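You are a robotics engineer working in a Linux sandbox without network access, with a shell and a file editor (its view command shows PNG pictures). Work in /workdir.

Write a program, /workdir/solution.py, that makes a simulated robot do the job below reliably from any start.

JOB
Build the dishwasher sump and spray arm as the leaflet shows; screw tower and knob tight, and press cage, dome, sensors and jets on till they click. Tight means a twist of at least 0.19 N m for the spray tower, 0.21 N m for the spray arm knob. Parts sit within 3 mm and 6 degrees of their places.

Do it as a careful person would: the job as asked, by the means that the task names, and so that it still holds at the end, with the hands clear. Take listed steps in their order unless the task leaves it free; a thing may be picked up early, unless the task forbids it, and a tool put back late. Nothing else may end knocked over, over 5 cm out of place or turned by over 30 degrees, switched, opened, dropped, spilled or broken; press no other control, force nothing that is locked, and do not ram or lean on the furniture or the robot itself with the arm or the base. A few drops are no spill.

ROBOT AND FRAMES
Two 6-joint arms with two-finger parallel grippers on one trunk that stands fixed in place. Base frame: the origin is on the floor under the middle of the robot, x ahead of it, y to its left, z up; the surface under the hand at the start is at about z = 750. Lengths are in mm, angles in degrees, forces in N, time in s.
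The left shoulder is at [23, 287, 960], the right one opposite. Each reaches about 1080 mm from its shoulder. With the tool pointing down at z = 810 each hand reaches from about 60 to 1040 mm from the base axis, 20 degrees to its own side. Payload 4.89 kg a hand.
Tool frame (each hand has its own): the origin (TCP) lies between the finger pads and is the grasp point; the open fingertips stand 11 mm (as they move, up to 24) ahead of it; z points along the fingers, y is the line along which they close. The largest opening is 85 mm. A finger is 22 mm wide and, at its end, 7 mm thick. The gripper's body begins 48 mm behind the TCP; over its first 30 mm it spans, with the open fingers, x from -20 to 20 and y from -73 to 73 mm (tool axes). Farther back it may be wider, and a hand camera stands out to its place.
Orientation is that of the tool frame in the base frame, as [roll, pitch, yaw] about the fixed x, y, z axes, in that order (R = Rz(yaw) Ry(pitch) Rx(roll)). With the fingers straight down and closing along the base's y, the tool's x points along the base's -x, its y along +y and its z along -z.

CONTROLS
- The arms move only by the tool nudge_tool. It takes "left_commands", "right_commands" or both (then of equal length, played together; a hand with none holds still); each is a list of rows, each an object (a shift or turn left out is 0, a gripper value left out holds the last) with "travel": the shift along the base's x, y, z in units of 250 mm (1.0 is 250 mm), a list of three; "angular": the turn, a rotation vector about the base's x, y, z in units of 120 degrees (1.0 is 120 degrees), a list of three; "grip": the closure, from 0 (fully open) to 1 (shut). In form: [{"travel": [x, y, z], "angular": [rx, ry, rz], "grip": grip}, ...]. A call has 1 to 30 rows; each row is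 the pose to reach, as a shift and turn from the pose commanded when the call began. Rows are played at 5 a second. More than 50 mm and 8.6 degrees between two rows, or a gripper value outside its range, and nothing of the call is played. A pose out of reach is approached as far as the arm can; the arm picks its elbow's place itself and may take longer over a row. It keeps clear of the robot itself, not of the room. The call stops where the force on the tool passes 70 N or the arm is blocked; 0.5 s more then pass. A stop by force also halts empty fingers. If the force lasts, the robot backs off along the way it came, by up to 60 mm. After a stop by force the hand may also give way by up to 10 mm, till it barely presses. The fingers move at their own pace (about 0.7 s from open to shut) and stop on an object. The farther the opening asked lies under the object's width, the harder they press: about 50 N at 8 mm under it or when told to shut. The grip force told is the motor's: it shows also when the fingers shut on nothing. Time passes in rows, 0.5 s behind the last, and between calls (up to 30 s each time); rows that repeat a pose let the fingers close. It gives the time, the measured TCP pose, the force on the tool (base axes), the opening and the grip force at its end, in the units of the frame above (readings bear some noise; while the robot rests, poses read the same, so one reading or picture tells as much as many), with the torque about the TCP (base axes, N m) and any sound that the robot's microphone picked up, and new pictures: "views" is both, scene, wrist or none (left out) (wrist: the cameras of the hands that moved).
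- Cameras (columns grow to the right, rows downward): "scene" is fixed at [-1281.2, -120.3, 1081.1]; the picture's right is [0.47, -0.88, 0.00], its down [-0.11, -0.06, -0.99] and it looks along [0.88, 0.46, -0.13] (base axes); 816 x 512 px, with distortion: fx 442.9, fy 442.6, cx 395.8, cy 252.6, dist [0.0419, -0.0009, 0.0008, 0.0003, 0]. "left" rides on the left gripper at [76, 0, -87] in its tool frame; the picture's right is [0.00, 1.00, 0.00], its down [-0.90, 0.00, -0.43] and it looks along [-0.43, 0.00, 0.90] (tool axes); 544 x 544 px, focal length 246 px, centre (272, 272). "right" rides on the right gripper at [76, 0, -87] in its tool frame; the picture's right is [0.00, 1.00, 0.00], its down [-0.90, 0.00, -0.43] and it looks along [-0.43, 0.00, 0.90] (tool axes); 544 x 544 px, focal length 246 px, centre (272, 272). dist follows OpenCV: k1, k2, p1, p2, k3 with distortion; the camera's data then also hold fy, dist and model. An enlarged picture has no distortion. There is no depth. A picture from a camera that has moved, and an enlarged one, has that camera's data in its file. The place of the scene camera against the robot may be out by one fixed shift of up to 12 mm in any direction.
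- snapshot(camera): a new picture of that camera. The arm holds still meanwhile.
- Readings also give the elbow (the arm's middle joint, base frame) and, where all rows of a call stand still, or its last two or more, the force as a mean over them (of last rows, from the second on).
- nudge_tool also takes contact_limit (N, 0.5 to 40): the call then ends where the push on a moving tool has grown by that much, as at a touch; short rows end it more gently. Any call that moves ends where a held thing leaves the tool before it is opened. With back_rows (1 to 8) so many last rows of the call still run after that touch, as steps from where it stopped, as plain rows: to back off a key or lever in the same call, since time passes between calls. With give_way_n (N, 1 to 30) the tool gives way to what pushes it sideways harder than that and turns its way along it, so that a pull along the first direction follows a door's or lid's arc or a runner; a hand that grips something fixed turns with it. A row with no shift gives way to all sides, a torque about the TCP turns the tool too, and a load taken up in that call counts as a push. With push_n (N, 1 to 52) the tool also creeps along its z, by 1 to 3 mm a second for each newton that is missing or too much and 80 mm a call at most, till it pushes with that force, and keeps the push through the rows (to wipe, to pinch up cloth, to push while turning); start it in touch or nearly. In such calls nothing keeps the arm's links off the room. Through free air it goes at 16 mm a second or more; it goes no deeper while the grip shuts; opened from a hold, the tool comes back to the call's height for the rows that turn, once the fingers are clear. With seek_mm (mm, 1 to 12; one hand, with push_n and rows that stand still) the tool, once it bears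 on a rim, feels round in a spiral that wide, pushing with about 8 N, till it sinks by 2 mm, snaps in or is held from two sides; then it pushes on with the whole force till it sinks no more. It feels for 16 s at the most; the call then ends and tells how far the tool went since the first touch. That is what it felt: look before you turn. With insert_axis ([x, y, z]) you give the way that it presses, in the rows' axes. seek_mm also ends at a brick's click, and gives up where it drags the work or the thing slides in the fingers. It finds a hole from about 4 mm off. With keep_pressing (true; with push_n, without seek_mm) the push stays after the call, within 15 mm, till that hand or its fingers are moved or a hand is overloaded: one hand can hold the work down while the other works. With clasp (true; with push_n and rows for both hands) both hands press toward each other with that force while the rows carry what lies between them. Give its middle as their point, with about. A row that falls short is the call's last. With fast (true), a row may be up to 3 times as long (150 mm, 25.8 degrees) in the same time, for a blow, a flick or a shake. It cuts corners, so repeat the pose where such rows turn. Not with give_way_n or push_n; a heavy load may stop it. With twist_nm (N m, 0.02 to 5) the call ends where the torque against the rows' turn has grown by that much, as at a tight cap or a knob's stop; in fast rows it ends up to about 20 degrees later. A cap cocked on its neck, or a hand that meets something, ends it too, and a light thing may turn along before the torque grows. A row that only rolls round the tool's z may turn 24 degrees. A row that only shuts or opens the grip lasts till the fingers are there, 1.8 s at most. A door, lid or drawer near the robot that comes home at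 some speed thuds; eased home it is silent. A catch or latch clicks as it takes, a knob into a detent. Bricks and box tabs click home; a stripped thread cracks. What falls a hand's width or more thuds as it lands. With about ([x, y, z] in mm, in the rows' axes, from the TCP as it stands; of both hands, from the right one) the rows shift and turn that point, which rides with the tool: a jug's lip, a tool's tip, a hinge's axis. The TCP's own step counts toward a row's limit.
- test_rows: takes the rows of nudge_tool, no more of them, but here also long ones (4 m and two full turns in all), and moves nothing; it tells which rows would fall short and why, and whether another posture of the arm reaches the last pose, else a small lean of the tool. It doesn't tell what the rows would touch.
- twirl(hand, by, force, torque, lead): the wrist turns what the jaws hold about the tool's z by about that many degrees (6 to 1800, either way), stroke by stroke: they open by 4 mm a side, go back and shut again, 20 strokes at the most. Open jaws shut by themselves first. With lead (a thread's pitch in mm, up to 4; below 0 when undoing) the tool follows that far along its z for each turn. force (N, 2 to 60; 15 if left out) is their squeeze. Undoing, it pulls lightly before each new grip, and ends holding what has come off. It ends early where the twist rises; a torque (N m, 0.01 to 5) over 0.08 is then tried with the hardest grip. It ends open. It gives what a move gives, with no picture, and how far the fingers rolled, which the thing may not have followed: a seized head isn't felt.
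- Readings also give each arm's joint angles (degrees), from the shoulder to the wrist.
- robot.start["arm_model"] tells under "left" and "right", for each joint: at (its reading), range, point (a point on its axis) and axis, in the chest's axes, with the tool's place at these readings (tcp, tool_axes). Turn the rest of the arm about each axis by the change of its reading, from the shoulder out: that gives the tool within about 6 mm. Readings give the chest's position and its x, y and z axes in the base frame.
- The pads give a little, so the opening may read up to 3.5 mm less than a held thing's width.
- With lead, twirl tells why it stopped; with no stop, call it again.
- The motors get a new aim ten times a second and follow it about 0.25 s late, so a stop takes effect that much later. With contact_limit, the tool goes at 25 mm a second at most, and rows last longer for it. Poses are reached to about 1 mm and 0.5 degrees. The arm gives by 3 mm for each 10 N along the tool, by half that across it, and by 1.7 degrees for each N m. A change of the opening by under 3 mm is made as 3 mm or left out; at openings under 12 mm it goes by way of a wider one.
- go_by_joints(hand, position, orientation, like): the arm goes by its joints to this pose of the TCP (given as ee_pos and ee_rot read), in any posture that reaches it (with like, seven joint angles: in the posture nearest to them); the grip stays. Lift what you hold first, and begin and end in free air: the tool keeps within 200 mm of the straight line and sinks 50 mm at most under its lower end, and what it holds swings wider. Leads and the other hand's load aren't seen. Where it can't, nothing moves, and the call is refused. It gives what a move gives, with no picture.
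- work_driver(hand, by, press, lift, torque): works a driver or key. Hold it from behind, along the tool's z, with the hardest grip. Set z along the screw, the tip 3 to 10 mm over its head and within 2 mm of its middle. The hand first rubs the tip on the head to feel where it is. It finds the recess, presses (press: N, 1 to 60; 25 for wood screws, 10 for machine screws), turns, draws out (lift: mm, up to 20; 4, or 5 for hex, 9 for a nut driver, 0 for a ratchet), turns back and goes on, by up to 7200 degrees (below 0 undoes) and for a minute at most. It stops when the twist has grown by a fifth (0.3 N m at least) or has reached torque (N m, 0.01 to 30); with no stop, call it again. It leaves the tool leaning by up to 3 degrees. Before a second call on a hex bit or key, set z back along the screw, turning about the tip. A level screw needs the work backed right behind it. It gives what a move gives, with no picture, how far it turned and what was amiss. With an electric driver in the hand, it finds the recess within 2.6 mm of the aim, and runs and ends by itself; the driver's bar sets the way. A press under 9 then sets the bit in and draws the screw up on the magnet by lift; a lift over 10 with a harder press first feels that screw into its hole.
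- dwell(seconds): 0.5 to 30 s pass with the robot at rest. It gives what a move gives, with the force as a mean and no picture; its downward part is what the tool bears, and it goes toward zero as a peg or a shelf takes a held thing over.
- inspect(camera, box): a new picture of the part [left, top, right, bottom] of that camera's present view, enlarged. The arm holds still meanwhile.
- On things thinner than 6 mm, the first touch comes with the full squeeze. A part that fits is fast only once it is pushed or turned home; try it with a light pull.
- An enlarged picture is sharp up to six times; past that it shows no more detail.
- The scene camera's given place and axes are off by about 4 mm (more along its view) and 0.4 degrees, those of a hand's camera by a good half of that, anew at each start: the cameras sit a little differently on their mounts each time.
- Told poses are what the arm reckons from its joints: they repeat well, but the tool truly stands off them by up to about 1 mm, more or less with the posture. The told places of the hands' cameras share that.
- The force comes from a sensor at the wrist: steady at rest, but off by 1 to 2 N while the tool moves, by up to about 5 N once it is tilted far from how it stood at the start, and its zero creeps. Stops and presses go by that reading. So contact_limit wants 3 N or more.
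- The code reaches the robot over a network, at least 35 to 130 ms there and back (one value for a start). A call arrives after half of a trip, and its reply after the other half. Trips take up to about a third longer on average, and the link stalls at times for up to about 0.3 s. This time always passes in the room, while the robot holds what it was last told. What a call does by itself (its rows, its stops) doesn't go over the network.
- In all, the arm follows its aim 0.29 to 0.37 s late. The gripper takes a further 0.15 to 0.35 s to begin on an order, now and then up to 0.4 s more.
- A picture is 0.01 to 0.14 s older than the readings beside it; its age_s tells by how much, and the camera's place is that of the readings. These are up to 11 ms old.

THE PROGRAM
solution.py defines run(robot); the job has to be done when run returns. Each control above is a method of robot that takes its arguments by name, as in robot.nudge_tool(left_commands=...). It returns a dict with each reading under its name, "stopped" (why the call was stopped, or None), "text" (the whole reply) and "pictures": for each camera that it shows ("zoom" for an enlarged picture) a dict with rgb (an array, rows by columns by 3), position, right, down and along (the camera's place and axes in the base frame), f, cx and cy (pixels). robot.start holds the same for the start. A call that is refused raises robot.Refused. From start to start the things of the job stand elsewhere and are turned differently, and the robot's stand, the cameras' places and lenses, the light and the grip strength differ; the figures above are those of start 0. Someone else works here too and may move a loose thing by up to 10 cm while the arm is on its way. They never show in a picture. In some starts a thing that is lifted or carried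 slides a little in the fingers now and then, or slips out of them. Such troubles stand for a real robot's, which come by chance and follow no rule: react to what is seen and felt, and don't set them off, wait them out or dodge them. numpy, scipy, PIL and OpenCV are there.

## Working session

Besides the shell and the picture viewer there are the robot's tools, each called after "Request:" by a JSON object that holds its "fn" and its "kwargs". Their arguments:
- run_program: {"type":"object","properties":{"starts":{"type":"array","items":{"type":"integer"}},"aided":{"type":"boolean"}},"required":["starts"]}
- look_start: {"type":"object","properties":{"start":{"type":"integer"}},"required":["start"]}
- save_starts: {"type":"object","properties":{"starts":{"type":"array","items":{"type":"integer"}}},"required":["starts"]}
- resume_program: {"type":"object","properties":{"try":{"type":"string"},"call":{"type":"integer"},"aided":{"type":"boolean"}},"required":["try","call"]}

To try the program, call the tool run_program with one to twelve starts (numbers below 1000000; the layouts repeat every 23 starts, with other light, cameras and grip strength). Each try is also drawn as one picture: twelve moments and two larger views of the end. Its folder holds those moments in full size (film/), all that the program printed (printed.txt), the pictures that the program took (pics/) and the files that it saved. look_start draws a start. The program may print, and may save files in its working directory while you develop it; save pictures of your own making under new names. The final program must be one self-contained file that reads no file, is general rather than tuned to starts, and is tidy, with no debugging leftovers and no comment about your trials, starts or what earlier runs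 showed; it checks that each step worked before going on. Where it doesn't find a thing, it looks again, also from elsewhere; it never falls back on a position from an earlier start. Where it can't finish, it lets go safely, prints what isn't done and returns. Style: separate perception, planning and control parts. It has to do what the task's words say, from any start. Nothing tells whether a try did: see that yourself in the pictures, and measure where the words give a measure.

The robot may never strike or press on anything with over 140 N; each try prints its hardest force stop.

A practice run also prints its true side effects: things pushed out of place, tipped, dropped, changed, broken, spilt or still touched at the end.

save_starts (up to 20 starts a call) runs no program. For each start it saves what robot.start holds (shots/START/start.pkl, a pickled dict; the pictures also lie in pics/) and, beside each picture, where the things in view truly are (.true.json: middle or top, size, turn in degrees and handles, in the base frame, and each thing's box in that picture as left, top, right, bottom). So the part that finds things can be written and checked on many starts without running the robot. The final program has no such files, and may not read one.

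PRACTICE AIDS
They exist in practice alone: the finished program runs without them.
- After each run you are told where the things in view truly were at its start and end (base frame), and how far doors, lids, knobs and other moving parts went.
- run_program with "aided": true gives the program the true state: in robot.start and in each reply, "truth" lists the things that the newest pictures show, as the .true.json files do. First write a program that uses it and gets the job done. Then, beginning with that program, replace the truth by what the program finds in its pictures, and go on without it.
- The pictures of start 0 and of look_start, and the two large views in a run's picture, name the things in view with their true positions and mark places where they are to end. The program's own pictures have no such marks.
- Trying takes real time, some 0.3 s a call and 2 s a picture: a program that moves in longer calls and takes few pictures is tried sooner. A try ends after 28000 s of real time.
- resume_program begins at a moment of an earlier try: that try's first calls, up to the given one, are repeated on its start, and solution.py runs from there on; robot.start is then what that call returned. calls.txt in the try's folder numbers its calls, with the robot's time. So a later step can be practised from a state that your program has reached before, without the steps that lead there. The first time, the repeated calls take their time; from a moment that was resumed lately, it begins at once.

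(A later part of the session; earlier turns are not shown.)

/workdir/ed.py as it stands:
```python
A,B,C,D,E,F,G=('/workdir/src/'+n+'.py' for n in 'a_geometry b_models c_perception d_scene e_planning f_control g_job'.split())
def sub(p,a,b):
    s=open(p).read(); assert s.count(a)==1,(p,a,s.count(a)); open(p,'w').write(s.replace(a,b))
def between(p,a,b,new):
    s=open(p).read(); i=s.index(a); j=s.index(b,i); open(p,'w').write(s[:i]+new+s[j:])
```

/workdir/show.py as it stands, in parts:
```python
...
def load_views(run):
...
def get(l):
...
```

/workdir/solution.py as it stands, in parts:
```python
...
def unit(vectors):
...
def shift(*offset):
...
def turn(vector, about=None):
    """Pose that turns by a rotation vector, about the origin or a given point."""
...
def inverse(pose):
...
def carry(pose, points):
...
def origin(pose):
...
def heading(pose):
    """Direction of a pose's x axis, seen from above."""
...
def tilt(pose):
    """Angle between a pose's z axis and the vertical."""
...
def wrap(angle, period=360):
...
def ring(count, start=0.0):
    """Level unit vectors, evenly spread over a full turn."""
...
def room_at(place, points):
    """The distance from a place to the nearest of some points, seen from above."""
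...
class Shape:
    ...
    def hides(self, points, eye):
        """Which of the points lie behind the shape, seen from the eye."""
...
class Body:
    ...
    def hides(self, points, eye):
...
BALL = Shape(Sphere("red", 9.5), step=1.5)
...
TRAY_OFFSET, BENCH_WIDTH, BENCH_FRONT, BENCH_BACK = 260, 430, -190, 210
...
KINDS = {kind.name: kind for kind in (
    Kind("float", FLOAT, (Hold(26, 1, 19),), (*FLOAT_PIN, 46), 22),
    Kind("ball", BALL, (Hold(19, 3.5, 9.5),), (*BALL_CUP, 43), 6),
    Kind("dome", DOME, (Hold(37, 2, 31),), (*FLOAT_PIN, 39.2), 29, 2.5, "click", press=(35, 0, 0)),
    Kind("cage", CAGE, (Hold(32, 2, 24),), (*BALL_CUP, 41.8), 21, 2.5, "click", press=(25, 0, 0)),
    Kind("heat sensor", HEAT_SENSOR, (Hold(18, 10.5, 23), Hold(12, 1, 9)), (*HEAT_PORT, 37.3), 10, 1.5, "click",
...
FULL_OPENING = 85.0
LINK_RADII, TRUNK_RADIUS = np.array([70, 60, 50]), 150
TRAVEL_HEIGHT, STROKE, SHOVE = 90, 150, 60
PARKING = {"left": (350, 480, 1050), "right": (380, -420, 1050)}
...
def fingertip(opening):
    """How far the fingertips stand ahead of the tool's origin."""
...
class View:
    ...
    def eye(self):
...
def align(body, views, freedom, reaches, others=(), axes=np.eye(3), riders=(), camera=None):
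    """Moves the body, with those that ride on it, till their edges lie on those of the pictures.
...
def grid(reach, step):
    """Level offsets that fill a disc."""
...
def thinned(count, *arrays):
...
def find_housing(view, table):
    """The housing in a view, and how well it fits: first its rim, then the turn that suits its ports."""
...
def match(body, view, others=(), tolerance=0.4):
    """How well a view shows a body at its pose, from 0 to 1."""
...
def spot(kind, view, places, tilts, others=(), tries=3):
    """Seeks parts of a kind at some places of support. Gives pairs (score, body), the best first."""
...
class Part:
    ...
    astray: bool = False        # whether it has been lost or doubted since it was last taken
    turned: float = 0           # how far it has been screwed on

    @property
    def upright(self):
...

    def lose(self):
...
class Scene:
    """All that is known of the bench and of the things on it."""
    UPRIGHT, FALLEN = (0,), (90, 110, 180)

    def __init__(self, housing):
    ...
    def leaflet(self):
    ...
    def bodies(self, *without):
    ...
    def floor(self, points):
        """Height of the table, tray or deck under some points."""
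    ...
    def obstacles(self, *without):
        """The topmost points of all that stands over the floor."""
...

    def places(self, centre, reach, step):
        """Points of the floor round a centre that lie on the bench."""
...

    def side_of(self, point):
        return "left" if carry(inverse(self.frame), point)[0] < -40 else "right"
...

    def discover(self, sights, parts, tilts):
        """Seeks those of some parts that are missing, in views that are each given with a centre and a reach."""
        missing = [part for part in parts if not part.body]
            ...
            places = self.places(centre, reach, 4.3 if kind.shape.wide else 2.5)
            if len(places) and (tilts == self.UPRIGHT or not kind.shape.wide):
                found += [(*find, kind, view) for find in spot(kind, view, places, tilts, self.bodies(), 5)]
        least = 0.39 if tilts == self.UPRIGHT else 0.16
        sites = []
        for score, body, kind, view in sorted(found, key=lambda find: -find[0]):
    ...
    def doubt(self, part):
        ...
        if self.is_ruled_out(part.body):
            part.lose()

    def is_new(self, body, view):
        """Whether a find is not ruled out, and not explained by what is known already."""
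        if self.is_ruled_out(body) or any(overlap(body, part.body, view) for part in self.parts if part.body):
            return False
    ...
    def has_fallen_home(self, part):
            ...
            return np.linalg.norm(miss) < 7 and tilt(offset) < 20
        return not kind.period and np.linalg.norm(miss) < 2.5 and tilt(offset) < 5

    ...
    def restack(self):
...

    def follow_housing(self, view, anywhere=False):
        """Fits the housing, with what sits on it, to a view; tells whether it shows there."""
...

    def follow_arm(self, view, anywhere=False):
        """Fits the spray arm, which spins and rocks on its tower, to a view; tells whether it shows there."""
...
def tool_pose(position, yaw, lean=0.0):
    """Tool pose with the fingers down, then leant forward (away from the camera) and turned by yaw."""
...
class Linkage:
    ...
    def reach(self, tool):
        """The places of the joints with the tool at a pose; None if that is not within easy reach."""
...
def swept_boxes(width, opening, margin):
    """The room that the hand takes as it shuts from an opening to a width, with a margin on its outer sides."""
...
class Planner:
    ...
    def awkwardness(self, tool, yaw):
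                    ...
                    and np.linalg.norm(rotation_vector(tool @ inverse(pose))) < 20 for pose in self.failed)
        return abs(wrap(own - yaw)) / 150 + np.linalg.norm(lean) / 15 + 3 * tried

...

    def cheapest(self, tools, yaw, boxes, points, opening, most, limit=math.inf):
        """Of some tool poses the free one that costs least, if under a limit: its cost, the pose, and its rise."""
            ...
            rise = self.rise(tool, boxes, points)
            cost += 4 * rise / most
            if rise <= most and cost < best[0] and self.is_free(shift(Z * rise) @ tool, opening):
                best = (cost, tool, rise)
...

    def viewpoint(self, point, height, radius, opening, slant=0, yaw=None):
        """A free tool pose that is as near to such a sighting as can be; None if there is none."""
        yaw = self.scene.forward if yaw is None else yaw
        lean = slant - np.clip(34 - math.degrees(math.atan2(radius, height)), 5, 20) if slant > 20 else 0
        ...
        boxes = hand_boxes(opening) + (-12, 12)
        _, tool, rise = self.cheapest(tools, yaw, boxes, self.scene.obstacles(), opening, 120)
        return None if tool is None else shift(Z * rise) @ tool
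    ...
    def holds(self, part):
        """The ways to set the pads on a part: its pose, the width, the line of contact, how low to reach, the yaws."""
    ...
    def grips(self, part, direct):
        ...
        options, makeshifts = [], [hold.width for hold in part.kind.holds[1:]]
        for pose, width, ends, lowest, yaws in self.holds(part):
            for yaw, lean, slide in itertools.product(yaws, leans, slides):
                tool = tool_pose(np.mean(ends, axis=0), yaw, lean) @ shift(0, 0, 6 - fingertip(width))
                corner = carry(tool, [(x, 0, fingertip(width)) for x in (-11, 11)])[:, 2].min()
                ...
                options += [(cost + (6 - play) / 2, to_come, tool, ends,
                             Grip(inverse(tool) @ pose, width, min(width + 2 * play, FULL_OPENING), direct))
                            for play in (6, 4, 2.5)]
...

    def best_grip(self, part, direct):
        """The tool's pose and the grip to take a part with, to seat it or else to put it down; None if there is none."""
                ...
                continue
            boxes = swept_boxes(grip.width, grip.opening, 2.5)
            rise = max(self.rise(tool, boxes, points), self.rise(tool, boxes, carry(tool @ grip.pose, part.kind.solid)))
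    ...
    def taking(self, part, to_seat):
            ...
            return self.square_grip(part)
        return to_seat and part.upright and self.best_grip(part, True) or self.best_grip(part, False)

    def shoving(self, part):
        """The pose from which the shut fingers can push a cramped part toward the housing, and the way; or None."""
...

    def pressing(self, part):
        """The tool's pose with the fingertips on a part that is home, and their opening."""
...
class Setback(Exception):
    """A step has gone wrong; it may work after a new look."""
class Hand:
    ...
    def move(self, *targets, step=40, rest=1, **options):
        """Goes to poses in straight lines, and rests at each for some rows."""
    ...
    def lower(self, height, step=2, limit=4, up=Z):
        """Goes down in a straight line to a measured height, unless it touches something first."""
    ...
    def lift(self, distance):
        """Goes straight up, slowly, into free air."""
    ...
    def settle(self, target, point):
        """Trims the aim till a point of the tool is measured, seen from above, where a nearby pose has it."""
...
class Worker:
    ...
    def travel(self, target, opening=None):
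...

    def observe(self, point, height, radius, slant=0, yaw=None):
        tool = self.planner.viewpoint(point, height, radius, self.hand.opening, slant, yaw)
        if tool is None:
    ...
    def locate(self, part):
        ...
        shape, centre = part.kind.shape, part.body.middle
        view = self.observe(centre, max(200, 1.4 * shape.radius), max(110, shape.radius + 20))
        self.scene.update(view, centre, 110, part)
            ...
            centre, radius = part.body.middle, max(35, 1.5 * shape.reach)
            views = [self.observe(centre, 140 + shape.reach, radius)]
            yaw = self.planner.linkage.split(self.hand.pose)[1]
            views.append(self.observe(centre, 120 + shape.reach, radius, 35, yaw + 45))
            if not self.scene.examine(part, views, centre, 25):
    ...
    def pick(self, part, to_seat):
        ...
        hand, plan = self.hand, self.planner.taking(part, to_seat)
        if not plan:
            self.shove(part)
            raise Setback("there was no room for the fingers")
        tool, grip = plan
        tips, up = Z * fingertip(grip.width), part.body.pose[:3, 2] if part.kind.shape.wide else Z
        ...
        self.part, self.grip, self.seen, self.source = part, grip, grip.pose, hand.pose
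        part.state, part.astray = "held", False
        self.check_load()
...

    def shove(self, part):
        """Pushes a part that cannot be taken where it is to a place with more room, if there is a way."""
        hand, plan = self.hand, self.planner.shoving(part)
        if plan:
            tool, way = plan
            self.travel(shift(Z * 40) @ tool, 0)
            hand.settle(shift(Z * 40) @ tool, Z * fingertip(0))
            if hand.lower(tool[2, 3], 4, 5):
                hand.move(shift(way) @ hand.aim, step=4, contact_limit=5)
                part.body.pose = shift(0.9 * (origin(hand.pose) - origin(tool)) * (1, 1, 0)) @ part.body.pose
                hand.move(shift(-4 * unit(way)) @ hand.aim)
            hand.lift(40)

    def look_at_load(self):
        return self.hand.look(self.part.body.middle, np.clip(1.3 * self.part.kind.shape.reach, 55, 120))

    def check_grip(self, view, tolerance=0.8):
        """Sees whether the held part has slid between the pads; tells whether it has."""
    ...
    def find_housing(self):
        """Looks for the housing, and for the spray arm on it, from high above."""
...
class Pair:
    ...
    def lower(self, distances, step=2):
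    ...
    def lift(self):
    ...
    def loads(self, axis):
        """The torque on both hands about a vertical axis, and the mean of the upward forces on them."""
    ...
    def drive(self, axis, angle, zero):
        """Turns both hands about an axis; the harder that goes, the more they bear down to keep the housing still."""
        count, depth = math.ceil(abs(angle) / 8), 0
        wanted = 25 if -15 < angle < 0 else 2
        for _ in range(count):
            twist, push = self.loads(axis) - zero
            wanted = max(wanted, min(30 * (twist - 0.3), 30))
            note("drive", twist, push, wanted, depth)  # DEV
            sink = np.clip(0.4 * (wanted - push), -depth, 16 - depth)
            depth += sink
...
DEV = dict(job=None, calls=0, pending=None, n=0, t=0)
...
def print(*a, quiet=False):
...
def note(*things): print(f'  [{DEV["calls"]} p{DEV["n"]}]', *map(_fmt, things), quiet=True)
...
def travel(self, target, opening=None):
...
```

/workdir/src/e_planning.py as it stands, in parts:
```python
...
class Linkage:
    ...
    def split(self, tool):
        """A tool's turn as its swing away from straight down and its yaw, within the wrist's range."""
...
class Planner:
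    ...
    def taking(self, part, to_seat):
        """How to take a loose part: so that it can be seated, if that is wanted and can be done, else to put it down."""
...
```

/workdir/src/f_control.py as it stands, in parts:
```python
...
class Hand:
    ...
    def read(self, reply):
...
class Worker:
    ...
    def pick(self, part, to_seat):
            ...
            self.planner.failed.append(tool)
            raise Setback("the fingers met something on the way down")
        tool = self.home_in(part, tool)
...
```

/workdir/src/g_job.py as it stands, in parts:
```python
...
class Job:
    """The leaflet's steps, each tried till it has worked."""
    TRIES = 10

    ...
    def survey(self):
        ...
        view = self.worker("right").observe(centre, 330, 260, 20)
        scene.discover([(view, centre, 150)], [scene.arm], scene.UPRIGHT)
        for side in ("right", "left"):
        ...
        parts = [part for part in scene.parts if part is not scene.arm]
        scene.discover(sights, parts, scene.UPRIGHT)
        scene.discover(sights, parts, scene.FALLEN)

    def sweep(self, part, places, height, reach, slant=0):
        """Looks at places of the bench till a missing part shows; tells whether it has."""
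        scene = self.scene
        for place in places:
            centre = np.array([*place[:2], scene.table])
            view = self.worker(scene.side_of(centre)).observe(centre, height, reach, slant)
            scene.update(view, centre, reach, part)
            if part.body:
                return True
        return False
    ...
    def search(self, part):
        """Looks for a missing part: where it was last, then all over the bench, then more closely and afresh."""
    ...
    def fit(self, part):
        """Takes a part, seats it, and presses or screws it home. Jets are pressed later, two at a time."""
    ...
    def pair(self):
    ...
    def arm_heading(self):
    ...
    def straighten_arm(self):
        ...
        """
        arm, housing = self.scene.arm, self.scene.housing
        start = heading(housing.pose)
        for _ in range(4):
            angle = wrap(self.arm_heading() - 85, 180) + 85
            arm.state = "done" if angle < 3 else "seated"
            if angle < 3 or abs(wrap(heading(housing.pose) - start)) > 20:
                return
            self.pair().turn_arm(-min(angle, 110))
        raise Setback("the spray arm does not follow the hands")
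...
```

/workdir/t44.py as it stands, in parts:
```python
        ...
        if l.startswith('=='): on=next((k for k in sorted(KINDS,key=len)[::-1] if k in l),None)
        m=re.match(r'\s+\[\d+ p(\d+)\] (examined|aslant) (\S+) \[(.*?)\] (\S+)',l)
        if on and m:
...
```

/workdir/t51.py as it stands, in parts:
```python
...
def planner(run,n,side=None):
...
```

View /workdir/tmp/o.png

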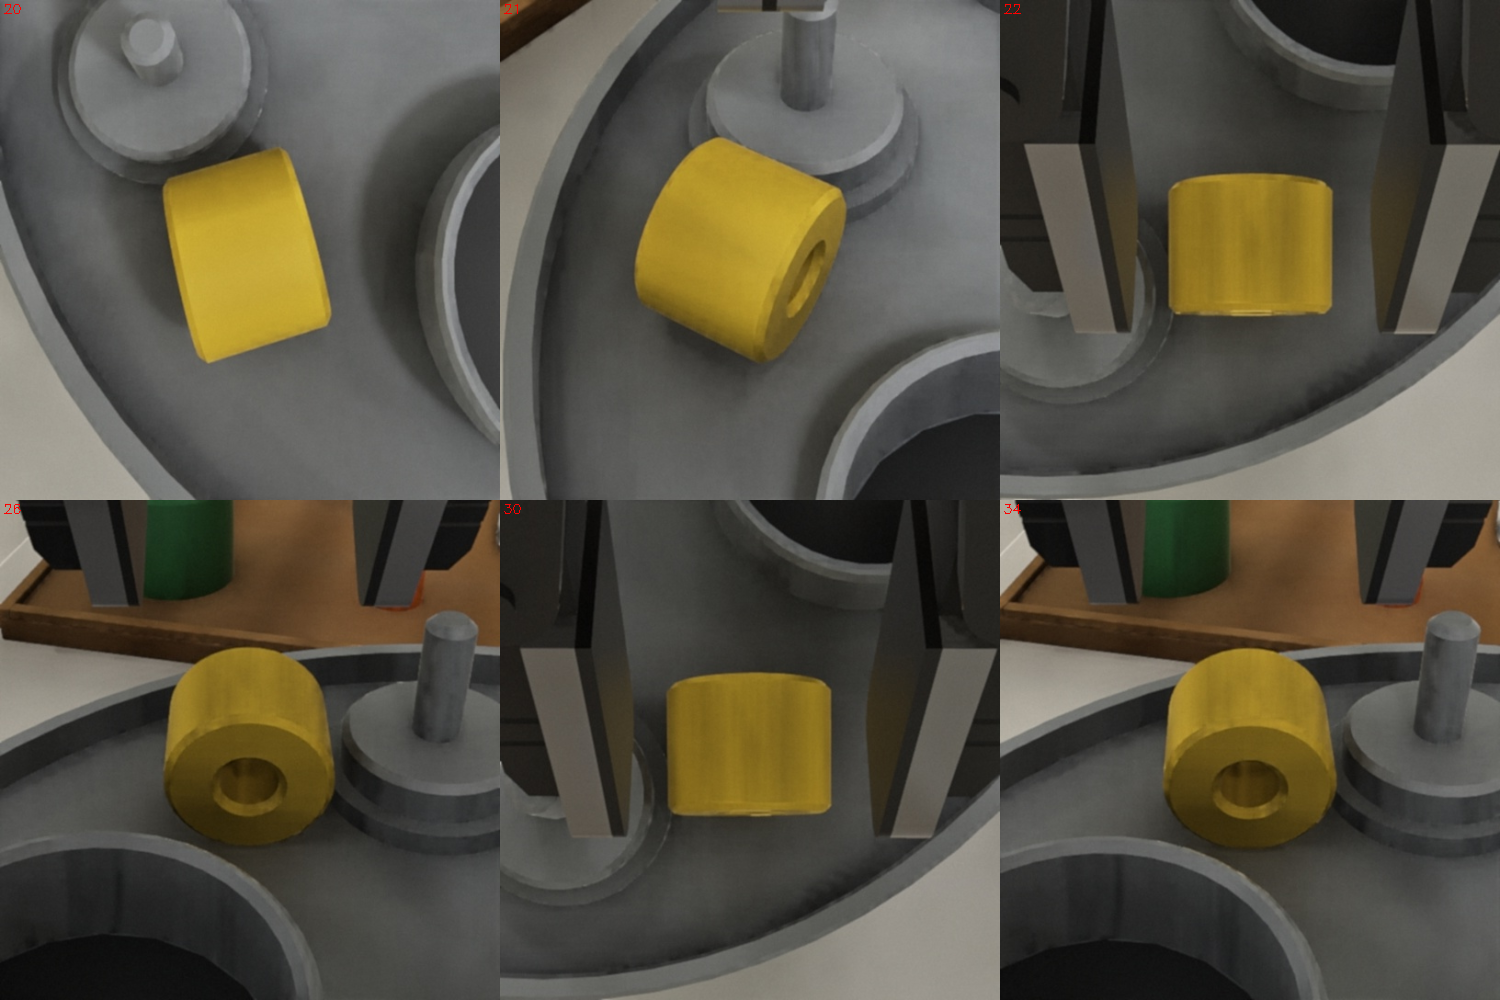

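```bash
cd /workdir
for d in runs/03[0-8]*; do [ -f $d/notes.txt ] && awk -v d=$d '/DROPPED/{dr=NR} /slipped out|shifted in/{ if (NR!=dr+1) print d, $0}' $d/notes.txt; done; sed -n 243,304p src/a_geometry.py; cp -r src tmp/src_1500
```

```text
runs/030_start106 heat sensor: it slipped out of the fingers; looking again
runs/030_start106 turbidity sensor: it slipped out of the fingers; looking again
runs/030_start106 screen: it slipped out of the fingers; looking again
runs/034_start96 heat sensor: it slipped out of the fingers; looking again
runs/036_start124 bearing ring: it slipped out of the fingers; looking again
runs/036_start126 heat sensor: it slipped out of the fingers; looking again
runs/036_start131 screen: it slipped out of the fingers; looking again
runs/036_start137 turbidity sensor: it slipped out of the fingers; looking again
runs/036_start137 making room for the blue jet: it slipped out of the fingers; looking again
runs/037_start141 making room for the orange jet: it slipped out of the fingers; looking again
runs/037_start158 fine filter: it slipped out of the fingers; looking again
runs/038_start166 heat sensor: it slipped out of the fingers; looking again
runs/038_start169 screen: it slipped out of the fingers; looking again
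class Shape:
    """Solids that make up one rigid thing; its origin lies under the middle of its foot."""

    def __init__(self, *solids, step=2.0):
        self.solids, self.step = solids, step
        faces = [solid.surface(step) for solid in solids]
        points, normals = stacked(faces)
        colours = np.repeat([solid.colour for solid in solids], [len(face[0]) for face in faces])
        outer = ~self.contains(points + 0.3 * normals, 0)
        self.points, self.normals, self.colours = points[outer], normals[outer], colours[outer]
        self.colour = max(sorted(set(self.colours)), key=list(self.colours).count)
        self.height = self.points[:, 2].max()
        self.radius = np.hypot(*self.points[:, :2].T).max()
        self.wide = self.radius > 45
        self.middle = Z * self.height / 2
        self.reach = np.linalg.norm(self.points - self.middle, axis=1).max()
        foot = np.hypot(*self.points[self.points[:, 2] < 0.3, :2].T).max(initial=0)
        self.tipping = math.degrees(math.atan2(min(foot, 40), self.points[:, 2].mean()))

    def contains(self, points, skin):
        return np.any([solid.contains(points, skin) for solid in self.solids], axis=0)

    def edges(self, eye):
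        points, tangents = stacked([solid.edges(eye, self.step * 0.75) for solid in self.solids])
        outer = ~self.contains(points, 0.2)
        return points[outer], tangents[outer]

    def hides(self, points, eye):
        """Which of the points lie behind the shape, seen from the eye."""
        hidden = np.zeros(len(points), bool)
        rays = unit(eye - points)
        for solid in self.solids:
            offset = solid.centre - points
            along = (offset * rays).sum(axis=1)
            chord = solid.reach ** 2 - (offset ** 2).sum(axis=1) + along ** 2
            chord = np.sqrt(np.maximum(chord, 0))
            near, far = np.maximum(along - chord, 0.5), along + chord
            open_rays = np.nonzero((far > near) & ~hidden)[0]
            fractions = np.linspace(0, 1, int(np.clip(2 * solid.reach, 16, 48))) ** 1.6
            depths = near[open_rays, None] + (far - near)[open_rays, None] * fractions
            probes = points[open_rays, None] + depths[..., None] * rays[open_rays, None]
            hidden[open_rays] = solid.contains(probes, 0.15).any(axis=1)
        return hidden


@dataclass(eq=False)
class Body:
    """A shape at a pose in the base frame."""
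    shape: Shape
    pose: np.ndarray

    @property
    def middle(self):
        return carry(self.pose, self.shape.middle)

    @property
    def points(self):
        return carry(self.pose, self.shape.points)

    def hides(self, points, eye):
        local = inverse(self.pose)
        return self.shape.hides(carry(local, points), carry(local, eye))
```

```bash
cd /workdir; grep -c "no room for the fingers" runs/03[0-8]*/notes.txt | grep -v ":0"; grep -B3 -A12 "no room for the fingers" runs/036*/notes.txt runs/034*/notes.txt | cut -c1-150 | head -50; cat t51.py; sed -n 1,22p src/a_geometry.py; sed -n 100,116p src/a_geometry.py
```

```text
runs/030_start95/notes.txt:10
runs/034_start96/notes.txt:1
runs/036_start132/notes.txt:10
runs/037_start138/notes.txt:5
runs/037_start141/notes.txt:3
runs/037_start143/notes.txt:2
runs/037_start144/notes.txt:5
runs/037_start146/notes.txt:5
runs/037_start154/notes.txt:5
runs/037_start155/notes.txt:5
runs/037_start158/notes.txt:2
runs/038_start163/notes.txt:2
runs/038_start170/notes.txt:10
runs/036_start132/notes.txt-== ball call 60 t 146.4 cpu 58
runs/036_start132/notes.txt-  [62 p19] grip ball inf None
runs/036_start132/notes.txt-  [62 p19] grip ball inf None
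runs/036_start132/notes.txt:ball: there was no room for the fingers; looking again
runs/036_start132/notes.txt-  [65 p20] grip ball inf None
runs/036_start132/notes.txt-  [65 p20] grip ball inf None
runs/036_start132/notes.txt:ball: there was no room for the fingers; looking again
runs/036_start132/notes.txt-  [68 p21] grip ball inf None
runs/036_start132/notes.txt-  [68 p21] grip ball inf None
runs/036_start132/notes.txt:ball: there was no room for the fingers; looking again
runs/036_start132/notes.txt-  [71 p22] grip ball inf None
runs/036_start132/notes.txt-  [71 p22] grip ball inf None
runs/036_start132/notes.txt:ball: there was no room for the fingers; looking again
runs/036_start132/notes.txt-  [74 p23] grip ball inf None
runs/036_start132/notes.txt-  [74 p23] grip ball inf None
runs/036_start132/notes.txt:ball: there was no room for the fingers; looking again
runs/036_start132/notes.txt-  [77 p24] grip ball inf None
runs/036_start132/notes.txt-  [77 p24] grip ball inf None
runs/036_start132/notes.txt:ball: there was no room for the fingers; looking again
runs/036_start132/notes.txt-  [80 p25] grip ball inf None
runs/036_start132/notes.txt-  [80 p25] grip ball inf None
runs/036_start132/notes.txt:ball: there was no room for the fingers; looking again
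runs/036_start132/notes.txt-  [83 p26] grip ball inf None
runs/036_start132/notes.txt-  [83 p26] grip ball inf None
runs/036_start132/notes.txt:ball: there was no room for the fingers; looking again
runs/036_start132/notes.txt-  [86 p27] grip ball inf None
runs/036_start132/notes.txt-  [86 p27] grip ball inf None
runs/036_start132/notes.txt:ball: there was no room for the fingers; looking again
runs/036_start132/notes.txt-  [89 p28] grip ball inf None
runs/036_start132/notes.txt-  [89 p28] grip ball inf None
runs/036_start132/notes.txt:ball: there was no room for the fingers; looking again
runs/036_start132/notes.txt-Stopped: ball went wrong 10 times.
runs/036_start132/notes.txt-Not done: ball, dome, cage, heat sensor, turbidity sensor, screen, diverter disc, tower, fine filter, coarse filter, beari
runs/036_start132/notes.txt-calls 93 t 233.6 cpu 103
--
runs/034_start96/notes.txt-== orange jet call 709 t 1452.5 cpu 298
runs/034_start96/notes.txt-  [711 p150] grip orange jet inf None
runs/034_start96/notes.txt-  [711 p150] grip orange jet inf None
runs/034_start96/notes.txt:orange jet: there was no room for the fingers; looking again
runs/034_start96/notes.txt-  [727 p151] grip orange jet 2.03 (29 -43.86 0.00 [-8.  -0.  25.8])
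runs/034_start96/notes.txt-  [731 p152] home in 0.65 [-0.2  0.   0. ] -0.00
runs/034_start96/notes.txt-  [738 p153] home in 0.43 [-0.1 -0.2  0. ] -0.00
runs/034_start96/notes.txt-  [739 p153] gripped 16.80 17 [-0.7  0.3  0.3]
runs/034_start96/notes.txt-  [740 p154] in hand 0.42 0.22 [ 1.1 -0.2 -1. ] [0.  0.5 0. ]
runs/034_start96/notes.txt-  [744 p155] arm 0.54 [-0.   0.2  0.8] [0.3 0.4 0.1]
runs/034_start96/notes.txt-  [746 p156] in hand 0.48 0.13 [ 1.5 -0.2 -1.7] [0.  1.2 0. ]
runs/034_start96/notes.txt-  [746 p156] arm 0.63 [ 0.  -0.4  0.8] [0.3 0.2 0.1]
runs/034_start96/notes.txt-  [748 p156] inserted -0.34 1 [-0.4  0.1  1.5]
runs/034_start96/notes.txt-  [751 p157] arm 0.63 [ 0.  -0.1  0.9] [0.3 0.5 0.1]
runs/034_start96/notes.txt-  [751 p157] seated 0.72 [0.1 0.3 0. ] 0.00
"""t51.py run n partindex: plan for a part as the logged scene had it"""
from show import *
from e_planning import *
import e_planning,time
e_planning.note=lambda *a:print('  ',*a)
def planner(run,n,side=None):
    l=load_views(run)[n]; v,sc=get(l); side=side or l['side']; st=pickle.load(open(glob.glob(f'runs/{run}*/start.pkl')[0],'rb'))
    chest=shift(st['chest position']); chest[:3,:3]=np.array(st['chest axes']).T; sc.back=l['state']['back']
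    return sc,Planner(sc,Linkage(st['arm_model'][side],chest),v.camera)
if __name__=='__main__':
  for a in sys.argv[1:]:
    r,n,i=a.split(':'); sc,pl=planner(r if '_' in r else '037_start'+r,int(n)); p=sc.parts[int(i)]; t0=time.time()
    print(a,p.kind.name,carry(inverse(sc.frame),p.body.middle).round(),round(tilt(p.body.pose))); g=pl.taking(p,True)
    print('  shove',None if g else pl.shoving(p) is not None,'%.0fs'%(time.time()-t0))
"""Builds the dishwasher sump and spray arm, step by step as the leaflet shows.

The file has five parts: geometry, models of the things, perception (hand cameras only),
planning (grips, viewpoints, clearance) and control, followed by the job itself.
Lengths are in mm, angles in degrees, forces in N; poses are 4 x 4 matrices.
"""
import functools
import itertools
import math
from dataclasses import dataclass, replace

import cv2
import numpy as np
from scipy.optimize import linear_sum_assignment
from scipy.spatial import cKDTree
from scipy.spatial.transform import Rotation

# ======================================================================================
# Geometry
# ======================================================================================

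X, Y, Z = np.eye(3)


def circle(centre, radius, step):
    """Points of a level circle and its tangents."""
    spokes = ring(int(np.clip(2 * math.pi * radius / step, 12, 160)))
    return centre + radius * spokes, np.cross(Z, spokes)


def room_at(place, points):
    """The distance from a place to the nearest of some points, seen from above."""
    return np.hypot(*(points - place)[:, :2].T).min()


def stacked(pairs):
    """Joins a list of (points, directions)."""
    return tuple(np.vstack(column) for column in zip(*pairs))
```

```bash
cd /workdir; cat > tmp/edit1.py <<'EOF'
from ed import *
# --- geometry: resting tilts
sub(A, "from scipy.spatial import cKDTree", "from scipy.spatial import ConvexHull, cKDTree")
sub(A, '''        self.tipping = math.degrees(math.atan2(min(foot, 40), self.points[:, 2].mean()))
''', '''        self.tipping = math.degrees(math.atan2(min(foot, 40), self.points[:, 2].mean()))

    @functools.cached_property
    def fallen(self):
        """The tilts at which it may lie on a level top, other than upright."""
        hull = ConvexHull(self.points[:, ::2])
        lengths = np.linalg.norm(np.diff(hull.points[hull.simplices], axis=1)[:, 0], axis=1)
        tilts = 10 * np.round(np.degrees(np.arccos(-hull.equations[:, 1])) / 10)
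        return [angle for angle in np.unique(tilts) if angle > 50 and lengths[tilts == angle].sum() > 8]
''')
# --- scene
sub(D, '''    turned: float = 0           # how far it has been screwed on
''', '''    attempts: int = 0           # to take it, since then
    turned: float = 0           # how far it has been screwed on
''')
sub(D, '''    UPRIGHT, FALLEN = (0,), (90, 110, 180)
''', '')
between(D, "    def places(self", "    def side_of(", '''    def inset(self, points):
        """How far some points lie inside the borders of the bench."""
        x, y, _ = carry(inverse(self.frame), points).T
        return np.min([carry(inverse(self.wall), points)[..., 0], BENCH_WIDTH - x, y - BENCH_FRONT,
                       30 - carry(inverse(self.leaflet.pose), points)[..., 1]], axis=0)

    def places(self, centre, reach, step):
        """Points of the floor round a centre that lie on the bench."""
        points = centre + grid(reach, step)
        points[:, 2] = self.floor(points)
        return points[self.inset(points) > 0]

    def hidden(self, body, eye):
        """The share of a body that other things hide from an eye."""
        points = thinned(20, body.points)[0]
        near = [other for other in self.bodies(body)
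                if np.linalg.norm(other.middle - body.middle) < other.shape.reach + 100]
        return np.any([np.zeros(len(points)), *(other.hides(points, eye) for other in near)], axis=0).mean()

''')
sub(D, '''    def discover(self, sights, parts, tilts):
        """Seeks those of some parts that are missing, in views that are each given with a centre and a reach."""''',
'''    def discover(self, sights, parts, upright):
        """Seeks those of some parts that are missing, upright or else fallen; a sight is a view, a centre, a reach."""''')
sub(D, '''            if len(places) and (tilts == self.UPRIGHT or not kind.shape.wide):
                found += [(*find, kind, view) for find in spot(kind, view, places, tilts, self.bodies(), 5)]
        least = 0.39 if tilts == self.UPRIGHT else 0.16
''', '''            if len(places) and (upright or not kind.shape.wide):
                tilts = (0,) if upright else kind.shape.fallen
                found += [(*find, kind, view) for find in spot(kind, view, places, tilts, self.bodies(), 5)]
        least = 0.39 if upright else 0.16
''')
sub(D, '''                part.lose()
                sought.append(part)
        self.discover([(view, centre, reach)], loose, self.UPRIGHT)
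        self.discover([(view, centre, reach)], dict.fromkeys(sought), self.FALLEN)
''', '''                if part.astray:
                    self.doubts.append((part.kind.shape, part.body.middle))
                part.lose()
                sought.append(part)
        self.discover([(view, centre, reach)], loose, upright=True)
        self.discover([(view, centre, reach)], dict.fromkeys(sought), upright=False)
''')
sub(D, "np.linalg.norm(miss) < 2.5 and tilt(offset) < 5", "np.linalg.norm(miss) < 2.5 and (tilt(offset) < 5 or kind.shape is BALL)")
between(D, "    def follow_housing(", "    def follow_arm(", '''    def housing_guesses(self, pose, view, anywhere):
        """Poses to begin a fit of the housing with: the last known one, one found afresh, and turned ones."""
        yield pose
        found = find_housing(view, self.table)[1] if anywhere else None
        if found:
            yield shift(found.pose[:2, 3], self.table) @ turn(Z * heading(found.pose))
        yield from (pose @ turn(Z * angle) for angle in (-9, 9, -18, 18))

    def follow_housing(self, view, anywhere=False):
        """Fits the housing, with what sits on it, to a view; tells whether it shows there."""
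        housing, before, fits = self.housing, self.housing.pose, []
        riders = [part.body for part in self.parts if part.mount is not None and part not in (self.arm, *self.jets)]
        for housing.pose in self.housing_guesses(before, view, anywhere):
            self.restack()
            align(housing, [view], (2, 2, 0, 0, 0, 1.5), (3, 2, 1.5, 1, 0.7, 0.5), self.bodies(), riders=riders)
            self.restack()
            scores = [match(body, view, self.bodies()) for body in (housing, *riders)]
            fits.append((sum(scores) / max(1, np.count_nonzero(scores)) - 0.1 * bool(fits), housing.pose))
            if fits[-1][0] > 0.47:
                break
        score, pose = max(fits, key=lambda fit: fit[0])
        note("housing", score, origin(pose) - origin(before), heading(pose), [fit[0] for fit in fits[1:]])  # DEV
        housing.pose = pose if score >= 0.3 else before
        self.restack()
        return score >= 0.3

''')
# --- planning
sub(E, '''    def cheapest(self, tools, yaw, boxes, points, opening, most, limit=math.inf):''',
'''    def cheapest(self, tools, yaw, boxes, points, opening, most, limit=math.inf, handicap=lambda tool: 0):''')
sub(E, '''            cost += 4 * rise / most
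''', '''            cost += 4 * rise / most + handicap(tool)
''')
sub(E, '''    def viewpoint(self, point, height, radius, opening, slant=0, yaw=None):
        """A free tool pose that is as near to such a sighting as can be; None if there is none."""
''', '''    def viewpoint(self, point, height, radius, opening, slant=0, yaw=None, body=None):
        """A free tool pose near such a sighting, with a clear view of a body if one is given; None if there is none."""
        def handicap(tool):
            return 8 * max(0, self.scene.hidden(body, origin(tool @ self.camera.mount)) - 0.15) if body else 0

''')
sub(E, "self.scene.obstacles(), opening, 120)", "self.scene.obstacles(), opening, 120, handicap=handicap)")
sub(E, "np.linalg.norm(lean) / 15 + 3 * tried", "np.linalg.norm(lean) / 15 + 3 * tried ** 2")
sub(E, '''        for pose, width, ends, lowest, yaws in self.holds(part):
            for yaw''', '''        for pose, width, ends, lowest, yaws in self.holds(part):
            span = 2 * part.kind.shape.radius if width in makeshifts else width
            for yaw''')
sub(E, "min(width + 2 * play, FULL_OPENING)", "min(span + 2 * play, FULL_OPENING)")
sub(E, "    def best_grip(self, part, direct):", "    def best_grip(self, part, direct, margin=2.5):")
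sub(E, "swept_boxes(grip.width, grip.opening, 2.5)", "swept_boxes(grip.width, grip.opening, margin)")
sub(E, '''        return to_seat and part.upright and self.best_grip(part, True) or self.best_grip(part, False)
''', '''        return (to_seat and part.upright and self.best_grip(part, True)
                or self.best_grip(part, False) or self.best_grip(part, False, margin=0.5))
''')
between(E, "    def shoving(", "    def pressing(", '''    def escapes(self, part, points):
        """Straight ways along which a cramped part can slide between some points, first those to the most room."""
        middle, radius, found = part.body.middle, part.kind.shape.radius, []
        for ahead, length in itertools.product(ring(24, heading(self.scene.frame)), (20, 40, 60)):
            places = middle + np.linspace(0, length, 12)[:, None] * ahead
            rooms, insets = [room_at(place, points) for place in places], self.scene.inset(places)
            if min(rooms[2:]) > min(rooms[0], radius) - 2 and insets[-1] > min(insets[0], 60) - 3:
                found.append((min(rooms[-1], radius + 25) + min(insets[-1], 70) / 2 - length / 20, ahead * length))
        return [way for _, way in sorted(found, key=lambda pair: -pair[0])]

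    def shoving(self, part):
        """The pose from which the shut fingers can push a cramped part to more room, and the way; or None."""
        body, points = part.body, self.scene.obstacles(part.body)
        points = points[np.linalg.norm((points - body.middle)[:, :2], axis=1) < 200]
        for way in self.escapes(part, points):
            ahead, bearing = unit(way), math.degrees(math.atan2(way[1], way[0]))
            behind = body.middle + ahead * (((body.points - body.middle) @ ahead).min() - 17) - 3 * Z
            stances = ((180, 0), (180, 15), (180, 30), (0, 0), (0, -15), (90, 0), (-90, 0))
            tools = [tool_pose(behind + slide * np.cross(Z, ahead), bearing + yaw, lean) @ shift(-Z * fingertip(0))
                     for slide in (0, -5, 5, -10, 10) for yaw, lean in stances]
            passed = np.vstack([body.points, *(points - step * way for step in np.linspace(0, 1, 12))])
            _, tool, rise = self.cheapest(tools, self.scene.forward, swept_boxes(0, 1, 1.5), passed, 0,
                                          max(5, np.ptp(body.points[:, 2]) / 2))
            if tool is not None:
                return shift(Z * rise) @ tool, way
        return None

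''')
sub(B, "TRAVEL_HEIGHT, STROKE, SHOVE = 90, 150, 60", "TRAVEL_HEIGHT, STROKE = 90, 150")
# --- control
sub(F, '''    def observe(self, point, height, radius, slant=0, yaw=None):
        tool = self.planner.viewpoint(point, height, radius, self.hand.opening, slant, yaw)''',
'''    def observe(self, point, height, radius, slant=0, yaw=None, body=None):
        tool = self.planner.viewpoint(point, height, radius, self.hand.opening, slant, yaw, body)''')
sub(F, "max(110, shape.radius + 20))", "max(110, shape.radius + 20), body=part.body)")
sub(F, "views = [self.observe(centre, 140 + shape.reach, radius)]", "views = [self.observe(centre, 140 + shape.reach, radius, body=part.body)]")
sub(F, "radius, 35, yaw + 45))", "radius, 35, yaw + 45, part.body))")
sub(F, '''        if not plan:
            self.shove(part)
            raise Setback("there was no room for the fingers")
''', '''        part.attempts += 1
        if (not plan or part.attempts % 3 == 0) and self.shove(part):
            raise Setback("it had to be pushed clear")
        if not plan:
            raise Setback("there is no room for the fingers")
''')
sub(F, '''part.state, part.astray = "held", False''', '''part.state, part.astray, part.attempts = "held", False, 0''')
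between(F, "    def shove(", "    def look_at_load(", '''    def shove(self, part):
        """Pushes a small part that cannot be taken where it is toward more room; tells whether there was a way."""
        hand, plan = self.hand, None if part.kind.shape.wide else self.planner.shoving(part)
        if plan:
            tool, way = plan
            self.planner.failed.append(tool)
            self.travel(shift(Z * 40) @ tool, 0)
            hand.settle(shift(Z * 40) @ tool, Z * fingertip(0))
            if hand.lower(tool[2, 3], 4, 5):
                hand.move(shift(way) @ hand.aim, step=4, contact_limit=4)
                part.body.pose = shift(0.9 * (origin(hand.pose) - origin(tool)) * (1, 1, 0)) @ part.body.pose
                part.astray = True
                hand.move(shift(-3 * unit(way)) @ hand.aim)
            hand.lift(40)
        return bool(plan)

''')
sub(F, '''            if (scene.follow_housing(view) or scene.follow_housing(view, anywhere=True)) \\
                    and (scene.arm.mount is None or scene.follow_arm(view, anywhere=True)):
''', '''            if scene.follow_housing(view, True) and (scene.arm.mount is None or scene.follow_arm(view, True)):
''')
sub(F, '''        count, depth = math.ceil(abs(angle) / 8), 0
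        wanted = 25 if -15 < angle < 0 else 2
        for _ in range(count):
            twist, push = self.loads(axis) - zero
            wanted = max(wanted, min(30 * (twist - 0.3), 30))
''', '''        count, wanted, depth = math.ceil(abs(angle) / 8), 2, 0
        for left in np.linspace(angle, 0, count, endpoint=False):
            twist, push = self.loads(axis) - zero
            wanted = max(wanted, min(25 * (twist - 0.3), 40), 25 * (-36 < left < 0))
''')
sub(F, "-depth, 16 - depth)", "-depth, 22 - depth)")
# --- job
sub(G, "[scene.arm], scene.UPRIGHT)", "[scene.arm], upright=True)")
sub(G, "parts, scene.UPRIGHT)", "parts, upright=True)")
sub(G, "parts, scene.FALLEN)", "parts, upright=False)")
sub(G, "TRIES = 10", "TRIES = 14")
sub(G, '''        arm, housing = self.scene.arm, self.scene.housing
        start = heading(housing.pose)
        for _ in range(4):
            angle = wrap(self.arm_heading() - 85, 180) + 85
            arm.state = "done" if angle < 3 else "seated"
            if angle < 3 or abs(wrap(heading(housing.pose) - start)) > 20:
                return
''', '''        scene = self.scene
        for _ in range(4):
            angle = wrap(self.arm_heading() - 85, 180) + 85
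            scene.arm.state = "done" if abs(angle) < 5 else "seated"
            if angle < 2.5 or abs(heading(inverse(scene.frame) @ scene.housing.pose)) > 20:
                return
''')
EOF
python3 tmp/edit1.py; export OMP_NUM_THREADS=1 OPENBLAS_NUM_THREADS=1; cd src; python3 -c "
from g_job import *
for k in KINDS.values(): print(k.name, k.shape.fallen if not k.shape.wide else '')
"; cd ..; grep -n "UPRIGHT\|FALLEN\|SHOVE" src/*.py *.py | grep -v solution.py
```

```text
float [np.float64(90.0), np.float64(180.0)]
ball []
dome [np.float64(90.0), np.float64(180.0)]
cage [np.float64(90.0), np.float64(180.0)]
heat sensor [np.float64(70.0), np.float64(90.0), np.float64(130.0)]
turbidity sensor [np.float64(70.0), np.float64(90.0), np.float64(130.0), np.float64(180.0)]
screen 
diverter disc [np.float64(120.0), np.float64(180.0)]
tower [np.float64(90.0), np.float64(110.0), np.float64(180.0)]
fine filter [np.float64(90.0), np.float64(180.0)]
coarse filter [np.float64(80.0), np.float64(120.0), np.float64(180.0)]
bearing ring [np.float64(90.0), np.float64(180.0)]
spray arm 
knob [np.float64(90.0), np.float64(180.0)]
orange jet [np.float64(90.0), np.float64(140.0)]
blue jet [np.float64(90.0), np.float64(140.0)]
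t16.py:12:    sc.discover([(views(D,'wide','right')[0],carry(sc.frame,(0,165,0)),120)],[sc.arm],sc.UPRIGHT); t1=time.time()
t16.py:14:    sc.discover(sights,rest,sc.UPRIGHT); t2=time.time(); sc.discover(sights,rest,sc.FALLEN); t3=time.time()
t17.py:21:            q=pl.shoving(p); out.append(f'{s} {p.kind.name} SHOVE '+(f'{desc(pl,q[0])} tip {(carry(q[0],Z*fingertip(0))-p.body.middle).round(1)} way {(q[1]@sc.frame[:3,:3]).round()}' if q else 'none'))
```

```bash
cd /workdir; export OMP_NUM_THREADS=1 OPENBLAS_NUM_THREADS=1; python3 - <<'EOF'
from ed import *
sub(A, "return [angle for angle in np.unique(tilts) if angle > 50 and lengths[tilts == angle].sum() > 8]", "return [angle for angle in range(60, 180, 10) if lengths[tilts == angle].sum() > 8] + [180]")
EOF
sed -i 's/sc.UPRIGHT/True/g; s/sc.FALLEN/False/g' t16.py
cat > t52.py <<'EOF'
"""cramped cases from the logs: plan offline"""
from t51 import *
import re
names=None
for d in sorted(glob.glob('runs/03[4678]*')):
    if not __import__('os').path.exists(d+'/notes.txt'): continue
    L=open(d+'/notes.txt').read().split('\n'); done=set()
    for i,l in enumerate(L):
        if ('no room for the fingers' in l or 'met something on the way' in l):
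            nm=l.split(':')[0].replace('making room for the ','')
            m=[re.search(r' p(\d+)\]',x) for x in L[max(0,i-4):i]]; m=[x for x in m if x]
            if nm in done or not m: continue
            done.add(nm); n=int(m[-1].group(1)); run=d.split('/')[1]
            if len(sys.argv)>1 and not any(a in run for a in sys.argv[1:]): continue
            try: sc,pl=planner(run,n)
            except Exception as e: print(run,nm,'ERR',e); continue
            ps=[p for p in sc.parts if p.kind.name==nm and p.state=='loose' and p.body]
            if not ps: continue
            p=ps[0]; t0=time.time(); e_planning.note=lambda *a:None
            g0=pl.best_grip(p,False) if not p.kind.shape.wide else None; g=pl.taking(p,True); t1=time.time()
            q=None if p.kind.shape.wide else pl.shoving(p)
            print(run,n,nm,'met' if 'met' in l else '',carry(inverse(sc.housing.pose),p.body.middle).round(),round(tilt(p.body.pose)),'normal',bool(g0),'any',bool(g),'shove',q and (q[1]@sc.frame[:3,:3]).round(),'%.0fs %.0fs'%(t1-t0,time.time()-t1),flush=True)
EOF
timeout 560 python3 t52.py
```

```text
034_start96 150 orange jet  [-355. -121.    8.] 0 normal False any False shove [ 39. -10.   0.] 7s 0s
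036_start132 19 ball  [-350.  -55.   17.] 0 normal True any True shove None 5s 0s
037_start138 190 spray arm  [-41.  43.  81.] 21 normal False any False shove None 0s 0s
037_start141 112 diverter disc  [102. -43.  10.] 121 normal True any True shove [-10. -17.   0.] 8s 12s
037_start143 53 cage  [-2. 23. 48.] 0 normal False any False shove None 31s 23s
037_start144 146 bearing ring  [48.  1. 39.] 0 normal False any True shove [ 5. 19.  0.] 35s 6s
037_start146 216 spray arm  [34. 59. 85.] 10 normal False any False shove None 0s 0s
037_start154 60 heat sensor  [122. -20.   9.] 180 normal True any True shove [-16. -58.   0.] 22s 0s
037_start155 203 spray arm  [32. 66. 74.] 14 normal False any False shove None 0s 0s
037_start158 123 fine filter  [-24. 164.  -5.] 169 normal True any True shove None 27s 0s
038_start163 195 spray arm  [-24.  85.  64.] 17 normal False any False shove None 0s 0s
038_start167 22 float met [-45. -21.  48.] 90 normal True any True shove [17. 10.  0.] 10s 0s
038_start170 28 ball  [-68.  40.  53.] 89 normal False any False shove None 13s 0s
038_start170 130 bearing ring  [39.  6. 41.] 9 normal False any True shove [ 0. 40.  0.] 27s 10s
```

```bash
cd /workdir; export OMP_NUM_THREADS=1 OPENBLAS_NUM_THREADS=1; sed -n '/DROPPED spray arm/,$p' runs/038_start161/notes.txt | cut -c1-200; cat > t53.py <<'EOF'
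from show import *
import d_scene
d_scene.note=lambda *a:print('   ',*[np.round(x,2) if not isinstance(x,str) else x for x in a])
V=load_views('038_start161')
for n in (183,184,185,186,187,188,189):
    v,sc=get(V[n]); sc.back=V[n]['state']['back']; c=np.array([806,-136,750.])
    print(n, [(round(s,2),b.middle.round()) for s,b in spot(sc.arm.kind,v,sc.places(c,120,4.3),(0,),sc.bodies(),3)])
EOF
timeout 300 python3 t53.py; timeout 100 python3 show.py 038_start161 183:188
```

```text
  [757 p182] DROPPED spray arm 9 [ -1.1  88.6 165.5]
spray arm: it slipped out of the fingers; looking again
  [760 p183] LANDED ((lower spray arm [ -8.8 169.3   9.7] 180))
  [762 p184] LANDED ((lower spray arm [ -8.8 169.3   9.7] 180))
  [764 p185] examined 0.33 [877.9 -26.9 740.5] 59.32 110 (13709 9168 2754 9180 3293 9322 5704 11896 7519 9357 9162 4155 11329 9978 10533 13339 20516 20431 9745 3430 12693 1023 8104 14892)
Stopped: the spray arm is nowhere to be seen.
Not done: dome, spray arm, knob, orange jet, orange jet, blue jet, blue jet.
calls 847 t 1946.4 cpu 580
183 [(0.39, array([ 725., -214.,  761.])), (0.38, array([ 725., -213.,  761.])), (0.38, array([ 734., -206.,  761.]))]
184 [(0.34, array([ 733., -205.,  761.])), (0.34, array([ 733., -205.,  761.])), (0.33, array([ 726., -213.,  761.]))]
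185 [(0.54, array([ 808., -138.,  761.])), (0.53, array([ 808., -138.,  761.])), (0.38, array([ 757., -188.,  761.]))]
186 [(0.4, array([ 729., -209.,  761.])), (0.39, array([ 720., -218.,  761.])), (0.38, array([ 720., -218.,  761.]))]
187 [(0.51, array([ 804., -142.,  761.])), (0.36, array([ 756., -187.,  761.])), (0.34, array([ 747., -196.,  761.]))]
188 [(0.49, array([851., -89., 761.])), (0.48, array([850., -90., 761.])), (0.45, array([859., -82., 761.]))]
189 [(0.56, array([ 809., -137.,  761.])), (0.55, array([ 809., -137.,  761.])), (0.49, array([ 820., -130.,  761.]))]
```

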